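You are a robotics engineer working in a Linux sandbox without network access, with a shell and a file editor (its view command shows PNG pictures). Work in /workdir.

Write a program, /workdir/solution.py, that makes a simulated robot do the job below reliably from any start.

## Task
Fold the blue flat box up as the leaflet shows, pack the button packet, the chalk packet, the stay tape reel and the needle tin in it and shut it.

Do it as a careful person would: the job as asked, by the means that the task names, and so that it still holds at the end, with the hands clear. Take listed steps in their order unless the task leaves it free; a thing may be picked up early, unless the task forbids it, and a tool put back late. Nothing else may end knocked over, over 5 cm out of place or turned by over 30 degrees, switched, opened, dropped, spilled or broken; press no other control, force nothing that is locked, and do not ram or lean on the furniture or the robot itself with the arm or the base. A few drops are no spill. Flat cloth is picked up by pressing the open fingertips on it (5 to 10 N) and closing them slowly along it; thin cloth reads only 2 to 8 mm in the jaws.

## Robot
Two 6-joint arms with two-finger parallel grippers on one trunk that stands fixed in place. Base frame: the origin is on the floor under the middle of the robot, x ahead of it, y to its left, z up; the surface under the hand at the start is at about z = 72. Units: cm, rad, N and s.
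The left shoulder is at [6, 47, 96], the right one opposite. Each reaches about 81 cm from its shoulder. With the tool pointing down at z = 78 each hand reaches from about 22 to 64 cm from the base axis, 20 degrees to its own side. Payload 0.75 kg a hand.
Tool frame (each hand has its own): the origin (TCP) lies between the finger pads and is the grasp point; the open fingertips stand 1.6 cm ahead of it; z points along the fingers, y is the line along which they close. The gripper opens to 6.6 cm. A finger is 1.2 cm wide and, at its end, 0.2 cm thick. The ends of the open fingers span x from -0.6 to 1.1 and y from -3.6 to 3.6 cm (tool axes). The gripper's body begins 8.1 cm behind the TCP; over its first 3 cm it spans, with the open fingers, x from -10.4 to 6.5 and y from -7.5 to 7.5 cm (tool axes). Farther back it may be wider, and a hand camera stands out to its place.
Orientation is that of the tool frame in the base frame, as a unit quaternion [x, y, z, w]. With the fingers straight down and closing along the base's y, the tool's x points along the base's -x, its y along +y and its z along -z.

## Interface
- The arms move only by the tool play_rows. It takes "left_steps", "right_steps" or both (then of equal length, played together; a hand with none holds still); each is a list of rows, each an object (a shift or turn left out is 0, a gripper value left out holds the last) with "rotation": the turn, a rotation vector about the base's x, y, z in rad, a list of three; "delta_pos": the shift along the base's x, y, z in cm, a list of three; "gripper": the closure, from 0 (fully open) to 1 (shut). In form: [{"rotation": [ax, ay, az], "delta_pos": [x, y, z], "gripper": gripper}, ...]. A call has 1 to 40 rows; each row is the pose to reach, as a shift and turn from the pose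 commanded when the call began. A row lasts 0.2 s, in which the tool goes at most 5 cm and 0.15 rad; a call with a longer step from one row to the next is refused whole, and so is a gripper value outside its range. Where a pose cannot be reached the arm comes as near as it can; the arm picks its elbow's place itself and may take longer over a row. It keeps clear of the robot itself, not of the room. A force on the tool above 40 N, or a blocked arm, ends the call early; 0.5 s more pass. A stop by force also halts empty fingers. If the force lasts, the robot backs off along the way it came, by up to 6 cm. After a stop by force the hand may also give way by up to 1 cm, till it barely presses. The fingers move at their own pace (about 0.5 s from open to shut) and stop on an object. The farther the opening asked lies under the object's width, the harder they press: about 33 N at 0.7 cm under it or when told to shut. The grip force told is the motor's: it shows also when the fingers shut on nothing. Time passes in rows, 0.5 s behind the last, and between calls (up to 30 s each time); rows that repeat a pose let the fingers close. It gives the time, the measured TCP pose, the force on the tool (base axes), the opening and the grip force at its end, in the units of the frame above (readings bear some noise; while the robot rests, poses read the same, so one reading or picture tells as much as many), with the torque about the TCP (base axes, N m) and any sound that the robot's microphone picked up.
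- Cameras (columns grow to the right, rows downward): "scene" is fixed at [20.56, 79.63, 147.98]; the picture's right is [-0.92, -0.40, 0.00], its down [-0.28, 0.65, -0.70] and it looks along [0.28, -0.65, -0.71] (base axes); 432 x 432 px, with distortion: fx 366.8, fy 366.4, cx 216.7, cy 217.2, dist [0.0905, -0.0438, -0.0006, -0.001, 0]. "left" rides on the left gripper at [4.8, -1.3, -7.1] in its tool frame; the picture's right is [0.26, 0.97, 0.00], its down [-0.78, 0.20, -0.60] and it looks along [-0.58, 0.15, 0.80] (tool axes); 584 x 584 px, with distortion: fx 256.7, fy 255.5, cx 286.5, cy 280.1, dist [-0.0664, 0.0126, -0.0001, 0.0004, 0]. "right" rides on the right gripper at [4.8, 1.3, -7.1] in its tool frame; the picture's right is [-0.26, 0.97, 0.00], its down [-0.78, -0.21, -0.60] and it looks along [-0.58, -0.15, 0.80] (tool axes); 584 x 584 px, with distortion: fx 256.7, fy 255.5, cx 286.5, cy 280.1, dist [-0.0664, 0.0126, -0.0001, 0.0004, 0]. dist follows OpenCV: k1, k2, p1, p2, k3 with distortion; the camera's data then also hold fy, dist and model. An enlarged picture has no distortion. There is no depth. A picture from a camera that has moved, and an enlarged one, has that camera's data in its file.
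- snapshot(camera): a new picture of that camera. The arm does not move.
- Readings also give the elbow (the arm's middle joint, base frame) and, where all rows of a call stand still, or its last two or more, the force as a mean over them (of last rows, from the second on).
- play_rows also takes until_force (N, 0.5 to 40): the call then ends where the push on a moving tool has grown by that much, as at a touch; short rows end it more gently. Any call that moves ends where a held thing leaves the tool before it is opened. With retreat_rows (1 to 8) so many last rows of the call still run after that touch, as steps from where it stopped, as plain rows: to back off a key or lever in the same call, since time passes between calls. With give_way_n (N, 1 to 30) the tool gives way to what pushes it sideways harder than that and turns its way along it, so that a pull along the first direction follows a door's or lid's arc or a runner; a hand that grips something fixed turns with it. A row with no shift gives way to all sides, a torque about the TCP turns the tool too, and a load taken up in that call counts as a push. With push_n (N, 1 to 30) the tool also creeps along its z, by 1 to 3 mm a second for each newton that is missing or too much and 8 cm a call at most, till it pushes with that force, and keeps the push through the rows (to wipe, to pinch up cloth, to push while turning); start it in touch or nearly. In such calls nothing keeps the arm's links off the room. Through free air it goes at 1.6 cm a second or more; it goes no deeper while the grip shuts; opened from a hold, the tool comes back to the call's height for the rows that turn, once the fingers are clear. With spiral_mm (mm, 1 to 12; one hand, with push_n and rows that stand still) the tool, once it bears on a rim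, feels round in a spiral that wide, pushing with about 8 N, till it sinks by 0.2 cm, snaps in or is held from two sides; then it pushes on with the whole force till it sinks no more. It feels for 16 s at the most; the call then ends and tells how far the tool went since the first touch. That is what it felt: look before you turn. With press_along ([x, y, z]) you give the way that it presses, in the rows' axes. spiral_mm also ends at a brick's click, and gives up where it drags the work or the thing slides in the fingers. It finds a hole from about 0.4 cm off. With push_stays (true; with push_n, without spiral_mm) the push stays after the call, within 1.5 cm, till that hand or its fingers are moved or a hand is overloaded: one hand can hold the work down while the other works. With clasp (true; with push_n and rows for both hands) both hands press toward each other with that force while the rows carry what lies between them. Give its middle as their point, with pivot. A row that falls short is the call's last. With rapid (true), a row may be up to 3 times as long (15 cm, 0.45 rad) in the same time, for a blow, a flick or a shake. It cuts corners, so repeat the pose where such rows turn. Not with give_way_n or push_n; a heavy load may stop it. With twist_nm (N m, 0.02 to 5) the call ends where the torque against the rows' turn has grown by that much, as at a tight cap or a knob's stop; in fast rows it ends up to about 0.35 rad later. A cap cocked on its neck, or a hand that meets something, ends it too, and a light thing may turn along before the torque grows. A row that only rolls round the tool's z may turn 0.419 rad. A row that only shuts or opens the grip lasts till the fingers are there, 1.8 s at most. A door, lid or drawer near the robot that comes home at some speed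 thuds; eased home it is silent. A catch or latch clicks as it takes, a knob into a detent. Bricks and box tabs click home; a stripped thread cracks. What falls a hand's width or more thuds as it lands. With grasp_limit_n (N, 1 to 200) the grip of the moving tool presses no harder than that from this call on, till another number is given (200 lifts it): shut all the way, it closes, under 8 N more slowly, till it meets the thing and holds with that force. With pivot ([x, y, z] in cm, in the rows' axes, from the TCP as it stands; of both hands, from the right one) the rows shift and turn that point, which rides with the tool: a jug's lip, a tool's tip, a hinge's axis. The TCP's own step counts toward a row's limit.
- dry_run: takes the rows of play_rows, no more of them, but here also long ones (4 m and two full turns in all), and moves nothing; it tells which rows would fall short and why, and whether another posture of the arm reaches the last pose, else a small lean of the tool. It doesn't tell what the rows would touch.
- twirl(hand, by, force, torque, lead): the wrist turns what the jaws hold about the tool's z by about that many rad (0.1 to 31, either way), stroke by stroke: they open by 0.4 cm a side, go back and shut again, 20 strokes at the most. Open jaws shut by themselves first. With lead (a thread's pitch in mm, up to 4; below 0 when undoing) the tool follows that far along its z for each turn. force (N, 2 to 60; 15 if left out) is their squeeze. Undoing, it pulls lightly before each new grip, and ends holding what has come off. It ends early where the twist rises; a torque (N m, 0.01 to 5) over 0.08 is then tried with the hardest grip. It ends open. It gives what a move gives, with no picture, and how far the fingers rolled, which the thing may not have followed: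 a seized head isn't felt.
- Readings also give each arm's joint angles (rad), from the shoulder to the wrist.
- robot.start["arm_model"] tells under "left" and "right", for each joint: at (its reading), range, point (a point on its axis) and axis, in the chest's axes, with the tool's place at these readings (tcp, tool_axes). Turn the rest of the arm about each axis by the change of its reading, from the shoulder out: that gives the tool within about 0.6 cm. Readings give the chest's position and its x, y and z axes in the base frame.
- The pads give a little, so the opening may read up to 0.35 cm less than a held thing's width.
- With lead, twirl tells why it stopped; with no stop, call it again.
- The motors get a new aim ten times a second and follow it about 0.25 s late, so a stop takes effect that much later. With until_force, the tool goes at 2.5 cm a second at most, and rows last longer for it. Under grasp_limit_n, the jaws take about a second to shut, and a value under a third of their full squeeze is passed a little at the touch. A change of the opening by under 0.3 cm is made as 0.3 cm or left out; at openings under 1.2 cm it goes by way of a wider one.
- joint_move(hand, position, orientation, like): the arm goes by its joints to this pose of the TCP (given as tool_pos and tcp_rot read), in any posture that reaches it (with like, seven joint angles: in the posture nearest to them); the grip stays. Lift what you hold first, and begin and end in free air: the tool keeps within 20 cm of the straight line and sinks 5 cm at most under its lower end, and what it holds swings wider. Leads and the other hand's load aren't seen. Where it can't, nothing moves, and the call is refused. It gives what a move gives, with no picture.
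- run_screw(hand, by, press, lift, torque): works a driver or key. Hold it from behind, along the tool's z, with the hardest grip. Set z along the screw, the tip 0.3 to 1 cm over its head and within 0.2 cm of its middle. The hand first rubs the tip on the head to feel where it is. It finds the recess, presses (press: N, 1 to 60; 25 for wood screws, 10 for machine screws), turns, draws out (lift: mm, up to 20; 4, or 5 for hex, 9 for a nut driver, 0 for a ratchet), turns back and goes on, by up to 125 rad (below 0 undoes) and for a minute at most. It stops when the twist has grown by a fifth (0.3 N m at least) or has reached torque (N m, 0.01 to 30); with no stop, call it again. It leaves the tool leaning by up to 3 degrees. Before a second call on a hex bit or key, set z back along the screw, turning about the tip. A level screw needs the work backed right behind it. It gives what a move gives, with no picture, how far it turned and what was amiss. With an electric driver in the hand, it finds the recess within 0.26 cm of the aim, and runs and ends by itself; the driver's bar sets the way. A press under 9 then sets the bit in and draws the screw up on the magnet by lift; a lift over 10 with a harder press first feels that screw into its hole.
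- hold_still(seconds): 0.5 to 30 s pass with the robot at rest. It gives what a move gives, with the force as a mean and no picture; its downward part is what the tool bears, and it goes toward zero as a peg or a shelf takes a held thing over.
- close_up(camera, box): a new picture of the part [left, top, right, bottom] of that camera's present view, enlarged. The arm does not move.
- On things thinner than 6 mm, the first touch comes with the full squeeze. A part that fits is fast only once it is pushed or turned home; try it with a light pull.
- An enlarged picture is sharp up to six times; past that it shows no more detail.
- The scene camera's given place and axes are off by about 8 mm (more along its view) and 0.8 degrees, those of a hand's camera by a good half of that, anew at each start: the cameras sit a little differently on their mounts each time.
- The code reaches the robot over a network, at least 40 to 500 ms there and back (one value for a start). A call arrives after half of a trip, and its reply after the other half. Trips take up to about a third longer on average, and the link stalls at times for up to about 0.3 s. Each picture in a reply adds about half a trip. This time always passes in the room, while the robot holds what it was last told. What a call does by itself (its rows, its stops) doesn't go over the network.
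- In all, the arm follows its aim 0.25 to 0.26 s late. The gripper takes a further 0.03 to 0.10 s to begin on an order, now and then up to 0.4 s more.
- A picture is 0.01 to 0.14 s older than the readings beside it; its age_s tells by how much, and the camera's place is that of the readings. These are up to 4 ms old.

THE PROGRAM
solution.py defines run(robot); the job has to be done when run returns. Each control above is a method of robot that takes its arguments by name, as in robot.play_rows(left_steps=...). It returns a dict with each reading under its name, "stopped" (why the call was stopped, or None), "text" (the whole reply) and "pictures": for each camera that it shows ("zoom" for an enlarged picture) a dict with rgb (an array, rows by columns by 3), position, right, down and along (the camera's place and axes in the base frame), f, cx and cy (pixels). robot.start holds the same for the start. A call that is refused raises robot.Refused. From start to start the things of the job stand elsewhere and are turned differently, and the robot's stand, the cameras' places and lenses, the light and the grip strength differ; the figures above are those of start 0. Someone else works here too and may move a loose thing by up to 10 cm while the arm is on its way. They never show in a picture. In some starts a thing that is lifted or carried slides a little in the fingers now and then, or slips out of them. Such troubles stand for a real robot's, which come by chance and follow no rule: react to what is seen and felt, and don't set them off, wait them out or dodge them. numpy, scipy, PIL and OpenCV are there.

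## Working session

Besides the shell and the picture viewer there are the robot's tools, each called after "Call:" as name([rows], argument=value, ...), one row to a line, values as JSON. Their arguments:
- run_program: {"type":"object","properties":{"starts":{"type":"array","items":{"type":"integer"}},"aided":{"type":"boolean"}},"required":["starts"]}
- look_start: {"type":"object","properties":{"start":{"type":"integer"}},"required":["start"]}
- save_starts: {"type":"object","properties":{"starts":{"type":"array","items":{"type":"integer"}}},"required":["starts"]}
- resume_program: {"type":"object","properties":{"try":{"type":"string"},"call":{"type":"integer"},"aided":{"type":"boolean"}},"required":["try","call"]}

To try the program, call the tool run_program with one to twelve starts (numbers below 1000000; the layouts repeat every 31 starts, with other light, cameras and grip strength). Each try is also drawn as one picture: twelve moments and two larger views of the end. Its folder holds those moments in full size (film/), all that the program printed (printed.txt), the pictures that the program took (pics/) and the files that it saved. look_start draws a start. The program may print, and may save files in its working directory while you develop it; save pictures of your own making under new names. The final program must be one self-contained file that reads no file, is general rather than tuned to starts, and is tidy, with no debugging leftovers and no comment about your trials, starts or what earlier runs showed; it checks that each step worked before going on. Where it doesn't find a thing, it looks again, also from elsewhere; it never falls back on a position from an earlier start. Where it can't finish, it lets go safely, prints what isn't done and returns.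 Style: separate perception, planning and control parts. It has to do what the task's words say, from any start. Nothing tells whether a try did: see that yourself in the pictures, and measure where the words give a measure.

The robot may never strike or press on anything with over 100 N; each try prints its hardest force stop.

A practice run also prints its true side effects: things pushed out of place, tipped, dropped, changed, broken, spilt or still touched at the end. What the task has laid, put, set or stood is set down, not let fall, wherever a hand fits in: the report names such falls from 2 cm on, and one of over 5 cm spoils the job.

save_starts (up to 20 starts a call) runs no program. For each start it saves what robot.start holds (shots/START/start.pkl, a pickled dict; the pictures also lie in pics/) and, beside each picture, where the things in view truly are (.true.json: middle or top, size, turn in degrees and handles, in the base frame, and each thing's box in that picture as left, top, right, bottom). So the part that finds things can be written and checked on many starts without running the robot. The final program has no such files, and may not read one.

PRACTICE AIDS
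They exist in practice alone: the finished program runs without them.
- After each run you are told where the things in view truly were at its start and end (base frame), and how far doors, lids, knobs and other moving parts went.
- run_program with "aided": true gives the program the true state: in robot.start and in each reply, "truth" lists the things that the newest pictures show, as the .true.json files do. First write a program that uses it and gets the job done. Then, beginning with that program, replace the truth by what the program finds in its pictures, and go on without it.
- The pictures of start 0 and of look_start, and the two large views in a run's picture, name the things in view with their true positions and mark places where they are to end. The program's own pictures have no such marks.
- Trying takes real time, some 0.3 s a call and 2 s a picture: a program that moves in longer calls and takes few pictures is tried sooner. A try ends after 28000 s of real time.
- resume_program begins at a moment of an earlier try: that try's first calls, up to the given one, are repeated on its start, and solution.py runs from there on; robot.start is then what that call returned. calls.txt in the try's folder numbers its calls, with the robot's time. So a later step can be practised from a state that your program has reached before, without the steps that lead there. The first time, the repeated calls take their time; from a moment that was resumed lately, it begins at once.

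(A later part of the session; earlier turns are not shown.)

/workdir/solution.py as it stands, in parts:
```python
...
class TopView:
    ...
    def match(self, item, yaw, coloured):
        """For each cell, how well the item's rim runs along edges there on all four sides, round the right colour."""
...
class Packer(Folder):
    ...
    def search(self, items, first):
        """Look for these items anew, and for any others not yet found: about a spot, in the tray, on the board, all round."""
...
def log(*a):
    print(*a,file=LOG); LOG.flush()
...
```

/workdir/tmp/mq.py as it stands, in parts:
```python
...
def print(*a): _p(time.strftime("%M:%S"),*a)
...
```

```bash
cd /workdir; cp bak/final_087.py solution.py; cat > tmp/rl.py <<'E'
import re,sys
for s in sys.argv[1:]:
    print('==',s); row=[]
    for l in open(f'/workdir/runs/090_start{s}/log.txt'):
        if l.startswith(('began','end','TROUBLE','halt')): print(l.strip()[:80])
        if l.startswith('VARIANT'): print(l.strip()); row=[]
        m=re.search(r'l (\w+/\w+) tip \[\s*(\S+)\s+(\S+)\s+(\S+)\s*\] el (\d+) B \[\s*(\S+)\s+(\S+)\s*\](\d+) F \[\s*(\S+)\s+(\S+)\s+(\S+?)\s*\].* w (\S+) \| (.*)',l)
        if m and m[1] in('play/lead','play/roll','play/clamp'):
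            a=dict(re.findall(r'(\w+)=(-?\d+)',m[13])); row.append(f"{m[1][5]} y{float(m[3]):.1f} z{float(m[4]):.1f} B{float(m[7]):.1f}{'t'+m[8] if m[8]!='0' else ''} F{float(m[11]):.0f} {a.get('FW')}/{a.get('WT')}/{a.get('IW')}")
        if re.match(r'm\d+ #\d+ roll',l): print('  '+' | '.join(row)); print('  ->',' '.join(re.findall(r'MISHAP\S+|\(\d\S+,-?\d+\)\[|FW\S+|WT\S+|IW\S+',l[12:])))
E
python3 tmp/rl.py 23 98 21 64 22 97
```

```text
== 23
began 36
VARIANT deepflat
  l y-8.2 z6.3 B-0.4t1 F1 61/62/3 | l y-5.6 z5.6 B0.1 F5 79/76/6 | l y-5.2 z5.4 B0.2 F12 81/83/-0 | r y-4.3 z3.7 B0.3 F8 84/95/9 | r y-3.7 z3.6 B0.2 F8 82/95/8 | r y-3.3 z4.2 B0.2 F6 80/96/8 | r y-3.2 z5.5 B0.2 F4 80/94/6 | r y-4.6 z4.9 B0.5 F7 81/95/6 | r y-5.8 z5.0 B-0.3 F6 76/95/8 | r y-6.4 z5.5 B0.3 F9 77/94/11 | r y-7.8 z5.6 B0.4 F15 77/94/12 | r y-7.9 z4.7 B0.4 F23 77/94/13
  -> MISHAP:clamp/roll (39.1,18.7,142)[ FW53 WT43/55 IW15/2
VARIANT deep
  l y-5.8 z5.5 B-0.1 F3 75/82/4 | l y-5.3 z4.8 B1.9 F13 54/102/6 | r y-4.5 z3.9 B1.9 F9 58/104/6 | r y-3.6 z3.6 B1.9 F8 59/103/6 | r y-3.3 z4.1 B1.9 F8 56/105/6 | r y-3.2 z5.2 B2.0 F8 56/105/6 | r y-3.4 z5.3 B1.7 F21 51/104/10 | r y-5.3 z5.4 B-0.2 F21 50/103/12 | r y-7.8 z3.7 B-0.7 F4 38/108/6 | r y-7.8 z3.8 B0.8 F-3 42/63/1 | r y-8.0 z4.5 B0.8 F2 42/63/1
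  -> MISHAP:clamp/roll (38.6,17.3,146)[ FW42 WT50/63 IW16/1
VARIANT deeplow
  l y-8.4 z5.9 B-0.6 F3 56/75/2 | l y-5.6 z5.6 B0.2 F3 74/82/4 | l y-5.3 z4.6 B2.2 F14 51/107/4 | r y-4.7 z3.7 B2.3 F9 52/107/5 | r y-3.5 z3.6 B2.6 F8 53/106/5 | r y-3.3 z3.8 B2.7 F7 45/110/5 | r y-3.2 z4.7 B3.0 F6 42/112/5 | r y-4.8 z4.4 B6.9 F2 17/66/3
  -> MISHAP:roll/roll (34.2,11.9,146)[ FW31/21 WT41/65 IW50/1
VARIANT deep
  l y-5.7 z5.5 B0.8 F2 73/84/4 | l y-4.8 z5.1 B2.0 F15 68/96/-0 | r y-4.1 z4.1 B2.1 F12 71/100/5 | r y-3.3 z3.7 B2.1 F13 70/100/4 | r y-2.7 z4.3 B2.1 F15 69/100/5 | r y-2.6 z5.3 B2.1 F23 69/100/5 | r y-4.2 z4.9 B2.9t2 F13 66/101/5 | r y-5.6 z4.7 B3.1 F5 44/103/5 | r y-5.5 z4.8 B6.2 F-3 49/87/4 | r y-7.7 z5.0 B6.2 F-4 54/67/2 | r y-7.4 z3.8 B6.2 F-2 52/65/2 | r y-6.5 z3.3 B6.2 F2 52/65/2 | r y-6.5 z2.1 B6.2 F3 52/65/2 | r y-5.8 z1.1 B7.3 F2 49/65/2 | c y-6.1 z1.0 B7.3 F0 49/65/2
  -> MISHAP:clamp/clamp (36.8,32.9,-158)[ FW50 WT42/65 IW26/2
VARIANT deepflat
  l y-5.7 z5.5 B0.8 F3 73/84/4 | l y-4.8 z5.2 B0.9 F14 81/88/-3 | r y-4.2 z3.9 B1.0 F9 80/96/6 | r y-3.4 z3.7 B1.0 F6 81/97/5 | r y-2.7 z4.2 B1.0 F4 81/97/5 | r y-2.7 z5.4 B1.0 F5 81/97/5 | r y-4.2 z5.0 B1.5 F3 75/97/5 | r y-5.3 z5.0 B0.6 F7 74/98/6 | r y-6.0 z5.5 B1.1 F14 74/95/12 | r y-7.4 z5.5 B1.1 F29 74/93/15 | r y-7.5 z5.4 B1.1 F4 75/93/13
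  -> MISHAP:play/roll (37.9,30.9,-156)[ FW52 WT51/65 IW25/8
halt
end #574 clock 1129.0 real 1346
== 98
began 15
VARIANT deepflat
  l y-8.2 z6.3 B-0.1 F2 60/62/3 | l y-5.3 z5.7 B0.2 F4 82/72/7 | l y-4.7 z5.5 B0.3 F13 87/78/-0 | r y-3.8 z3.7 B0.5 F4 90/92/8 | r y-3.3 z3.8 B0.5 F3 86/88/7 | r y-2.8 z4.5 B0.6 F2 83/87/6 | r y-2.6 z5.4 B0.5 F4 84/92/7 | r y-4.6 z5.0 B0.7 F5 81/92/8 | r y-5.0 z4.9 B0.6 F7 77/95/9 | r y-5.7 z5.3 B1.1 F17 78/90/20 | r y-7.1 z5.2 B1.2 F17 79/84/30 | r y-7.2 z4.0 B1.2 F19 82/68/60
  -> MISHAP:clamp/roll (32.8,44.0,-159)[ FW52 WT52 IW30
VARIANT deep
  l y-5.7 z5.6 B1.6t1 F3 63/64/33 | l y-5.0 z4.5 B3.6 F14 45/82/35 | r y-4.1 z3.8 B4.0 F5 46/78/37 | r y-3.4 z3.6 B4.1 F-1 44/78/36 | r y-3.1 z4.3 B4.1 F-1 42/71/34 | r y-2.8 z5.0 B4.2 F2 40/79/37 | r y-4.7 z4.7 B7.5t1 F-0 23/40/20
  -> MISHAP:roll/roll (34.7,37.8,-159)[ FW37 WT37/43 IW26/21
VARIANT deeplow
  l y-8.3 z6.0 B0.4t1 F1 50/55/28 | l y-5.4 z5.6 B2.0t1 F2 59/67/34 | l y-4.8 z4.4 B3.7 F10 41/83/36 | r y-4.2 z3.8 B4.0 F2 43/78/38 | r y-3.2 z3.6 B4.2 F-2 42/78/37 | r y-2.9 z4.1 B4.3 F-0 38/74/36 | r y-2.7 z4.7 B4.3 F-0 36/81/38 | r y-4.5 z4.4 B7.5t1 F-1 22/42/22
  -> MISHAP:roll/roll (36.8,31.0,-159)[ FW33 WT51/43 IW13/22
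VARIANT deep
  l y-5.9 z5.6 B1.6t1 F2 63/64/33 | l y-5.0 z4.5 B3.6 F16 46/81/35 | r y-4.3 z3.6 B4.3 F5 42/78/37 | r y-3.4 z3.4 B4.5 F-1 40/76/35 | r y-3.1 z4.3 B4.7 F-1 40/65/32 | r y-2.8 z5.1 B4.8 F-1 39/71/33 | r y-4.8 z4.6 B7.3t1 F-0 24/39/20
  -> MISHAP:roll/roll (39.0,25.6,-159)[ FW39 WT46/43 IW18/21
VARIANT deepflat
  l y-8.0 z6.0 B0.7t1 F2 53/54/28 | l y-5.3 z5.6 B1.9 F3 62/65/33 | l y-4.9 z4.4 B3.7 F12 41/86/34 | r y-4.0 z3.8 B4.2 F4 44/78/38 | r y-3.2 z3.7 B4.3 F-1 43/76/36 | r y-2.9 z4.5 B4.4 F-1 42/68/34 | r y-2.8 z5.4 B4.4 F1 39/72/35 | r y-4.5 z5.0 B8.0 F2 20/39/20
  -> MISHAP:roll/roll (33.2,41.3,-158)[ FW77/31 WT24/43 IW2/21
halt
end #479 clock 897.9 real 1135
== 21
began 15
VARIANT deepflat
  l y-8.0 z6.3 B0.5 F2 61/62/3 | l y-5.4 z5.7 B0.7 F3 81/72/7 | l y-4.4 z5.4 B0.7 F15 92/74/-1 | r y-3.8 z3.8 B0.8 F5 91/86/9 | r y-3.0 z3.8 B0.8 F2 90/84/7 | r y-2.4 z4.4 B0.9 F0 88/84/7 | r y-2.2 z5.4 B0.8 F5 88/86/7 | r y-4.0 z4.9 B1.2 F6 84/90/7 | r y-4.9 z4.8 B0.3 F5 82/93/8 | r y-5.4 z4.9 B0.3 F0 87/96/8 | r y-6.9 z5.1 B0.0 F1 86/95/8 | r y-7.0 z4.1 B-0.2 F3 88/96/9
  -> MISHAP:clamp/roll (33.2,47.4,-168)[ FW52 WT58
VARIANT deep
  l y-5.8 z5.7 B0.8t1 F1 77/78/5 | l y-4.9 z5.2 B0.9 F16 86/82/-3 | r y-3.9 z3.5 B1.0 F6 90/97/7 | r y-3.3 z3.7 B1.1 F2 86/90/6 | r y-2.9 z4.2 B1.1 F3 83/92/6 | r y-2.9 z5.2 B1.1 F5 83/95/7 | r y-4.4 z4.7 B1.0 F4 86/94/7 | r y-5.2 z4.5 B0.3 F7 86/95/12 | r y-5.8 z4.6 B0.1 F3 86/94/19 | r y-7.8 z4.8 B-0.7 F-0 87/96/13 | r y-7.8 z4.1 B-0.8 F5 86/94/13
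  -> MISHAP:clamp/roll (33.0,46.7,-165)[ FW51 WT60/56 IW4/6
VARIANT deeplow
  l y-5.8 z5.6 B0.8t1 F3 75/77/10 | l y-4.8 z5.2 B2.1 F13 70/87/7 | r y-4.1 z3.9 B2.1 F8 72/95/12 | r y-3.3 z3.6 B2.1 F6 72/95/12 | r y-2.8 z4.2 B2.1 F10 69/95/12 | r y-2.8 z5.1 B2.1 F31 70/93/16 | r y-4.2 z4.8 B2.7t1 F26 70/93/16 | r y-5.8 z4.9 B2.4t17 F15 70/93/15 | r y-5.3 z5.5 B2.8t1 F8 67/95/13
  -> MISHAP:play/roll (34.2,39.8,-164)[ FW52 WT60/56 IW3/7
VARIANT deep
  l y-5.8 z5.6 B0.8 F3 75/77/9 | l y-5.2 z5.0 B2.1 F15 65/93/6 | r y-4.0 z3.9 B2.1 F8 73/95/12 | r y-3.6 z3.7 B2.1 F7 69/96/12 | r y-3.2 z4.2 B2.1 F11 67/96/12 | r y-3.0 z5.3 B2.1 F16 67/96/12 | r y-4.6 z4.9 B2.3t1 F14 71/95/12 | r y-6.1 z5.0 B1.9t17 F16 70/94/13 | r y-5.9 z5.5 B2.3 F24 70/92/17 | r y-7.7 z5.6 B2.3 F36 70/92/18 | r y-7.8 z5.7 B2.3 F4 69/94/13
  -> MISHAP:play/roll (34.5,37.7,-162)[ FW53 WT57 IW5
VARIANT deepflat
  l y-5.9 z5.7 B0.2 F3 81/71/9 | l y-5.0 z5.4 B0.3 F14 91/72/2 | r y-4.1 z3.5 B0.3 F4 91/87/15 | r y-3.3 z3.7 B0.3 F1 89/83/11 | r y-3.0 z4.5 B0.3 F-0 83/84/11 | r y-2.9 z5.4 B0.3 F0 84/87/12 | r y-4.7 z4.9 B0.2 F1 81/88/12 | r y-5.5 z4.9 B-0.5 F3 79/91/12 | r y-5.8 z5.0 B-0.5 F0 86/92/13 | r y-7.6 z5.1 B-0.9 F-0 86/91/12 | r y-7.6 z4.0 B-0.9 F-0 86/93/14 | r y-6.8 z3.2 B-1.1 F5 88/96/16 | r y-6.8 z2.2 B-0.5 F5 88/97/41 | r y-6.0 z0.9 B0.5 F0 89/97/59 | c y-6.6 z1.1 B0.8 F-2 90/72/108 | c y-6.7 z1.2 B0.7t1 F4 90/79/102
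  -> (35.0,37.4,-161)[ FW90 WT90/79 IW90/100
halt
end #571 clock 1100.4 real 1322
== 64
began 15
VARIANT deepflat
  l y-8.0 z6.3 B0.6t1 F2 58/66/4 | l y-5.4 z5.6 B0.6 F5 81/73/6 | l y-4.9 z5.3 B0.6 F13 86/82/-2 | r y-3.9 z3.5 B0.7 F4 91/93/8 | r y-3.2 z3.4 B0.7 F5 89/92/7 | r y-3.1 z4.2 B0.7 F2 81/94/7 | r y-3.1 z5.7 B0.8 F3 79/88/6 | r y-4.4 z4.8 B0.8 F4 83/93/8 | r y-5.2 z4.8 B0.2 F4 81/94/8 | r y-5.5 z4.6 B0.2 F2 91/97/10 | r y-7.9 z5.5 B-0.7 F3 85/92/7 | r y-7.8 z4.1 B-0.7 F4 88/97/8
  -> MISHAP:clamp/roll (45.1,47.7,154)[ FW54? WT41/56 IW18/1
VARIANT deep
  l y-5.7 z5.9 B0.8t1 F2 76/79/5 | l y-5.0 z5.3 B1.2 F11 79/87/-1 | r y-4.1 z3.8 B1.4 F7 83/95/8 | r y-3.8 z3.6 B1.2 F5 78/97/6 | r y-3.1 z4.2 B1.2 F7 78/97/7 | r y-3.0 z5.2 B1.1 F11 78/96/8 | r y-4.2 z4.8 B2.0 F16 78/95/10 | r y-5.3 z4.9 B1.0 F13 78/95/10 | r y-6.3 z5.5 B1.2 F19 78/93/13 | r y-8.0 z5.6 B1.3 F21 79/92/15 | r y-8.1 z4.6 B1.3 F28 79/91/18
  -> MISHAP:clamp/roll (43.9,45.0,156)[ FW54 WT44/56 IW19/6
VARIANT deeplow
  l y-5.7 z5.6 B0.9 F3 75/77/8 | l y-4.8 z5.0 B2.7 F13 61/94/8 | r y-4.1 z3.9 B2.7 F8 65/98/10 | r y-3.4 z3.7 B2.7 F11 63/98/10 | r y-2.9 z4.2 B2.7 F17 62/99/10 | r y-2.8 z5.2 B2.7 F18 62/99/10 | r y-3.4 z5.1 B2.1 F28 60/93/20
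  -> MISHAP:roll/roll (42.0,42.4,155)[ FW52 WT47/58 IW21/7
VARIANT deep
  l y-5.7 z5.7 B1.0t1 F4 74/77/10 | l y-4.9 z5.1 B2.1 F14 71/89/5 | r y-3.9 z3.8 B2.1 F9 76/94/11 | r y-3.3 z3.6 B2.1 F8 73/95/12 | r y-2.9 z4.2 B2.1 F12 71/95/12 | r y-2.9 z5.3 B2.1 F10 71/95/12 | r y-4.1 z4.8 B2.6 F17 74/94/12 | r y-5.8 z4.9 B2.2t16 F13 73/94/13 | r y-5.8 z5.5 B2.6 F20 72/94/13 | r y-7.6 z5.7 B2.6 F28 72/94/14 | r y-7.8 z5.1 B2.5 F4 71/94/13
  -> MISHAP:play/roll (40.8,39.9,156)[ FW53 WT51/58 IW16/7
VARIANT deepflat
  l y-5.7 z5.9 B1.4t2 F3 73/77/9 | l y-5.1 z5.0 B2.7 F12 64/91/8 | r y-4.2 z4.0 B2.7 F7 69/94/10 | r y-3.9 z3.8 B2.7 F7 63/94/10 | r y-3.1 z4.3 B2.8 F7 65/95/10 | r y-3.0 z5.3 B2.8 F7 65/97/10 | r y-4.5 z4.9 B3.3 F12 63/96/10 | r y-5.7 z4.9 B3.4 F4 48/92/11 | r y-5.9 z4.5 B6.4 F0 35/92/11 | r y-7.6 z4.8 B6.8 F-3 53/61/7 | r y-7.6 z4.3 B6.8 F2 53/59/7 | r y-7.1 z2.9 B6.8 F1 53/59/7 | r y-6.7 z2.3 B6.8 F1 53/59/7 | r y-6.0 z1.1 B7.4 F2 53/59/7 | c y-6.3 z1.0 B7.4 F2 53/59/7
  -> MISHAP:clamp/clamp (37.6,33.2,158)[ FW53 WT46/59 IW20/7
halt
end #474 clock 954.3 real 1190
== 22
began 15
VARIANT deepflat
  l y-5.8 z5.6 B0.1 F4 79/75/7 | l y-5.0 z5.0 B0.1 F16 86/86/-1 | r y-4.0 z3.8 B0.2 F7 91/87/10 | r y-3.3 z3.7 B0.3 F2 89/86/7 | r y-2.9 z4.4 B0.3 F1 85/85/7 | r y-3.0 z5.5 B0.4 F5 82/89/7 | r y-4.5 z4.8 B0.4 F5 86/92/7 | r y-5.5 z4.8 B-0.3 F5 83/93/8 | r y-5.9 z5.0 B-0.2 F-0 88/96/9 | r y-7.5 z5.1 B-0.3 F1 87/97/8 | r y-7.7 z4.3 B-0.4 F4 87/96/8
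  -> MISHAP:clamp/roll (35.7,40.7,-30)[ FW52 WT43/56 IW18/2
VARIANT deep
  l y-5.8 z5.7 B0.3t1 F3 77/78/5 | l y-4.9 z4.9 B1.8 F14 66/96/3 | r y-4.0 z4.0 B1.9 F8 73/98/6 | r y-3.5 z3.6 B1.9 F7 68/100/6 | r y-3.1 z4.2 B1.9 F9 66/100/6 | r y-2.9 z5.3 B2.1 F9 66/100/6 | r y-4.4 z4.9 B2.7t2 F13 67/100/6 | r y-6.0 z4.7 B2.1t21 F17 66/100/6 | r y-5.4 z5.5 B2.8 F28 66/100/8 | r y-7.1 z5.9 B2.8 F4 65/99/7
  -> MISHAP:play/roll (37.1,45.1,-31)[ FW54 WT43/59 IW19/2
VARIANT deeplow
  l y-5.6 z5.6 B0.6t1 F2 76/80/4 | l y-4.8 z5.1 B0.7 F15 83/87/-2 | r y-3.9 z3.6 B0.8 F4 87/96/6 | r y-3.4 z3.6 B0.8 F2 84/92/6 | r y-3.0 z4.1 B0.8 F4 80/96/7 | r y-2.7 z5.0 B1.0 F16 81/94/11 | r y-3.8 z4.7 B1.8 F16 81/93/13 | r y-5.1 z4.3 B0.5 F17 83/84/35 | r y-6.4 z4.0 B-1.0 F1 87/95/30 | r y-7.5 z5.0 B-1.4 F-2 84/83/26 | r y-7.6 z3.8 B-1.4 F0 84/84/27 | r y-6.7 z3.2 B-1.2 F4 86/87/28 | r y-6.6 z2.1 B-0.7 F7 88/97/39 | r y-5.7 z1.1 B0.4 F1 88/97/57 | c y-6.4 z1.1 B-0.0 F0 89/93/67 | c y-6.9 z1.1 B-0.1t1 F-2 89/74/97 | c y-6.6 z1.4 B0.2t1 F2 90/70/105 | c y-6.5 z1.2 B0.7t10 F2 90/72/109 | c y-6.8 z1.1 B0.3 F7 90/80/101
  -> (36.9,45.6,-32)[ FW90 WT90/80 IW90/99
halt
end #490 clock 846.8 real 1101
== 97
began 36
VARIANT deepflat
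  l y-8.0 z6.1 B-0.0t1 F2 56/69/4 | l y-5.4 z5.6 B0.1 F4 78/77/6 | l y-5.2 z5.2 B0.9 F13 70/92/3 | r y-4.2 z3.9 B0.9 F6 75/97/8 | r y-3.7 z3.7 B0.9 F6 72/98/7 | r y-3.2 z4.3 B1.0 F4 69/97/7 | r y-3.2 z5.5 B1.0 F5 69/96/7 | r y-4.6 z5.0 B1.3 F7 72/98/7 | r y-5.5 z5.0 B0.5 F10 71/97/8 | r y-6.5 z5.5 B0.7 F15 71/95/12 | r y-7.9 z5.6 B0.7 F32 72/94/14 | r y-8.0 z5.1 B0.8 F5 72/96/9
  -> MISHAP:play/roll (34.9,32.8,-38)[ FW53? WT53/57 IW6/2
VARIANT deep
  l y-5.7 z5.8 B0.1t1 F3 76/78/4 | l y-5.0 z5.3 B0.3 F15 84/83/-2 | r y-4.0 z3.7 B0.5 F6 84/95/8 | r y-3.5 z3.6 B0.5 F3 80/96/6 | r y-3.1 z4.2 B0.5 F1 78/96/7 | r y-2.9 z5.3 B0.5 F5 79/96/7 | r y-4.5 z4.7 B0.6 F10 82/95/9 | r y-5.2 z4.7 B-0.1 F12 82/93/13 | r y-6.1 z4.4 B0.0 F4 88/98/28 | r y-7.9 z4.7 B-0.7 F1 87/96/21 | r y-8.0 z4.1 B-0.8 F4 86/91/20
  -> MISHAP:clamp/roll (36.2,35.5,-42)[ FW52 WT47/57 IW24/12
VARIANT deeplow
  l y-5.6 z5.5 B0.5 F4 71/74/15 | l y-5.5 z4.5 B2.3 F20 47/98/17 | r y-4.4 z3.7 B2.4 F8 54/96/18 | r y-4.1 z3.5 B2.4 F5 49/95/18 | r y-3.5 z4.0 B2.4 F3 47/95/18 | r y-3.5 z4.7 B2.7 F11 42/100/18 | r y-5.0 z4.2 B6.9 F3 15/59/12
  -> MISHAP:roll/roll (40.7,41.2,-41)[ FW20 WT52/58 IW17/12
VARIANT deep
  l y-5.7 z5.6 B0.8t4 F5 72/77/15 | l y-5.1 z5.2 B1.0t3 F16 74/85/10 | r y-4.3 z3.9 B1.4t1 F9 71/91/18 | r y-3.4 z3.6 B1.4t3 F8 72/91/18 | r y-3.0 z4.2 B1.4t3 F7 68/91/18 | r y-2.9 z5.3 B1.4t2 F15 68/91/19 | r y-4.7 z4.9 B1.9t6 F19 68/91/20 | r y-6.3 z4.8 B1.3t24 F13 68/90/20 | r y-5.7 z5.5 B2.0t1 F18 67/89/22 | r y-7.3 z5.7 B2.1t1 F35 67/89/23 | r y-7.6 z5.8 B2.0t2 F3 67/89/19
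  -> MISHAP:play/roll (42.5,43.8,-44)[ FW52 WT44/58 IW25/12
VARIANT deepflat
  l y-5.6 z5.6 B0.6t3 F4 72/76/15 | l y-5.1 z5.2 B0.9t3 F16 74/86/9 | r y-4.4 z3.9 B1.2t1 F7 70/91/19 | r y-3.5 z3.7 B1.3t2 F5 70/91/18 | r y-3.0 z4.2 B1.3t3 F2 68/91/18 | r y-2.9 z5.4 B1.3t2 F6 68/92/18 | r y-4.3 z5.1 B1.9t5 F6 63/90/20 | r y-6.1 z4.8 B1.9t4 F5 50/93/21 | r y-6.0 z5.3 B3.1t4 F9 51/96/19 | r y-7.5 z5.4 B3.1t4 F11 51/96/19 | r y-7.5 z4.5 B3.2t3 F29 51/98/17 | r y-7.0 z4.3 B3.2t4 F30 48/100/16 | r y-6.8 z3.8 B6.7t7 F-3 40/61/12
  -> MISHAP:play/roll (48.5,48.0,-49)[ FW44 WT40/59 IW27/12
halt
end #547 clock 975.5 real 1422
```

```bash
cd /workdir; ls; ls src dev; wc -l src/*; cat dev/rollx.py
```

```text
bak
dev
lg.sh
log.txt
mk.py
mk.sh
pics
runs
sheet.py
shots
solution.py
src
start0
tmp
dev:
common.py
common_old.py
dev.py
e1.py
e2.py
e3.py
e4.py
e5.py
e6.py
kin.py
lab.py
off.py
over.py
pk.py
pry.py
rollx.py
whole.py
x.py
x1.py

src:
a_base.py
b_carton.py
c_robot.py
d_vision.py
e_tracker.py
f_search.py
g_table.py
g_tt_things.py
h_reach.py
i_sites.py
j_moves.py
k_arm.py
l_packing.py
m_bench.py
n_folder.py
o_packer.py
   113 src/a_base.py
   141 src/b_carton.py
    93 src/c_robot.py
   172 src/d_vision.py
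   137 src/e_tracker.py
   142 src/f_search.py
    57 src/g_table.py
    55 src/g_tt_things.py
   151 src/h_reach.py
   116 src/i_sites.py
   419 src/j_moves.py
   149 src/k_arm.py
   218 src/l_packing.py
   203 src/m_bench.py
   217 src/n_folder.py
   364 src/o_packer.py
  2747 total
TAIL=[(-1,224,2.55,96,4.6),(-1,236,3.1,92,3.3),(-1,245,4.15,90,2.7)]
V={'deep':[(1,161,1.65,19,0.3),(1,179,1.6,23,1.9),(1,184,1.55,45,3.3),(1,187,1.55,70,3.9),(1,191,1.55,101,3.9),(1,191,1.55,97,0.0),(-1,191,1.6,62,0.0),(-1,198,1.6,64,2.8),(-1,205,1.7,74,6.2),(-1,214,2.0,92,6.0)]+TAIL,
   'deepflat':[(1,161,1.65,19,0.3),(1,177,1.6,23,1.9),(1,180,1.55,45,3.3),(1,181,1.55,70,3.9),(1,183,1.55,103,3.9),(1,183,1.55,100,0.0),(-1,183,1.6,64,0.0),(-1,188,1.6,66,2.8),(-1,197,1.65,76,5.8),(-1,212,1.95,92,5.8)]+TAIL,
   'deeplow':[(1,161,1.65,19,0.3),(1,179,1.6,23,1.9),(1,186,1.55,45,3.3),(1,193,1.55,70,3.9),(1,199,1.6,98,3.9),(1,201,1.6,94,0.0),(-1,203,1.6,56,0.0),(-1,207,1.6,58,2.8),(-1,211,1.7,72,5.8),(-1,218,2.0,92,5.8)]+TAIL}
ORDER=['deepflat','deep','deeplow','deep','deepflat','deep']
EARS=[e for e in EARS if 'front' in e]
_roll=Folder.roll; _clamp=Folder.clamp; _next=next_move; NR=[0]
def next_move(*a):
    ROLL_KEYS[:]=V[ORDER[min(NR[0],len(ORDER)-1)]]; return _next(*a)
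def roll(B,arm,way):
    name=ORDER[min(NR[0],len(ORDER)-1)]; NR[0]+=1; log('VARIANT',name); B.partial=NR[0]<3
    if B.partial: way.keys=way.keys[:10]
    _roll(B,arm,way)
def clamp(B,arm,way):
    if getattr(B,'partial',0): B.partial=0; raise Mishap
    _clamp(B,arm,way)
Folder.roll=roll; Folder.clamp=clamp
T0=1798802223
STOP[0]=lambda B,move: is_rolled(B.carton) or NR[0]>=5 or time.time()-T0>1680
def experiment(B):
    log('began',round(time.time()-T0))
    if time.time()-T0>400: return
    B.survey(); log(diffs(B)); B.persist(B.fold)
_run=run
def run(robot):
    _run(robot); raise SystemError('end of the roll experiment')
```

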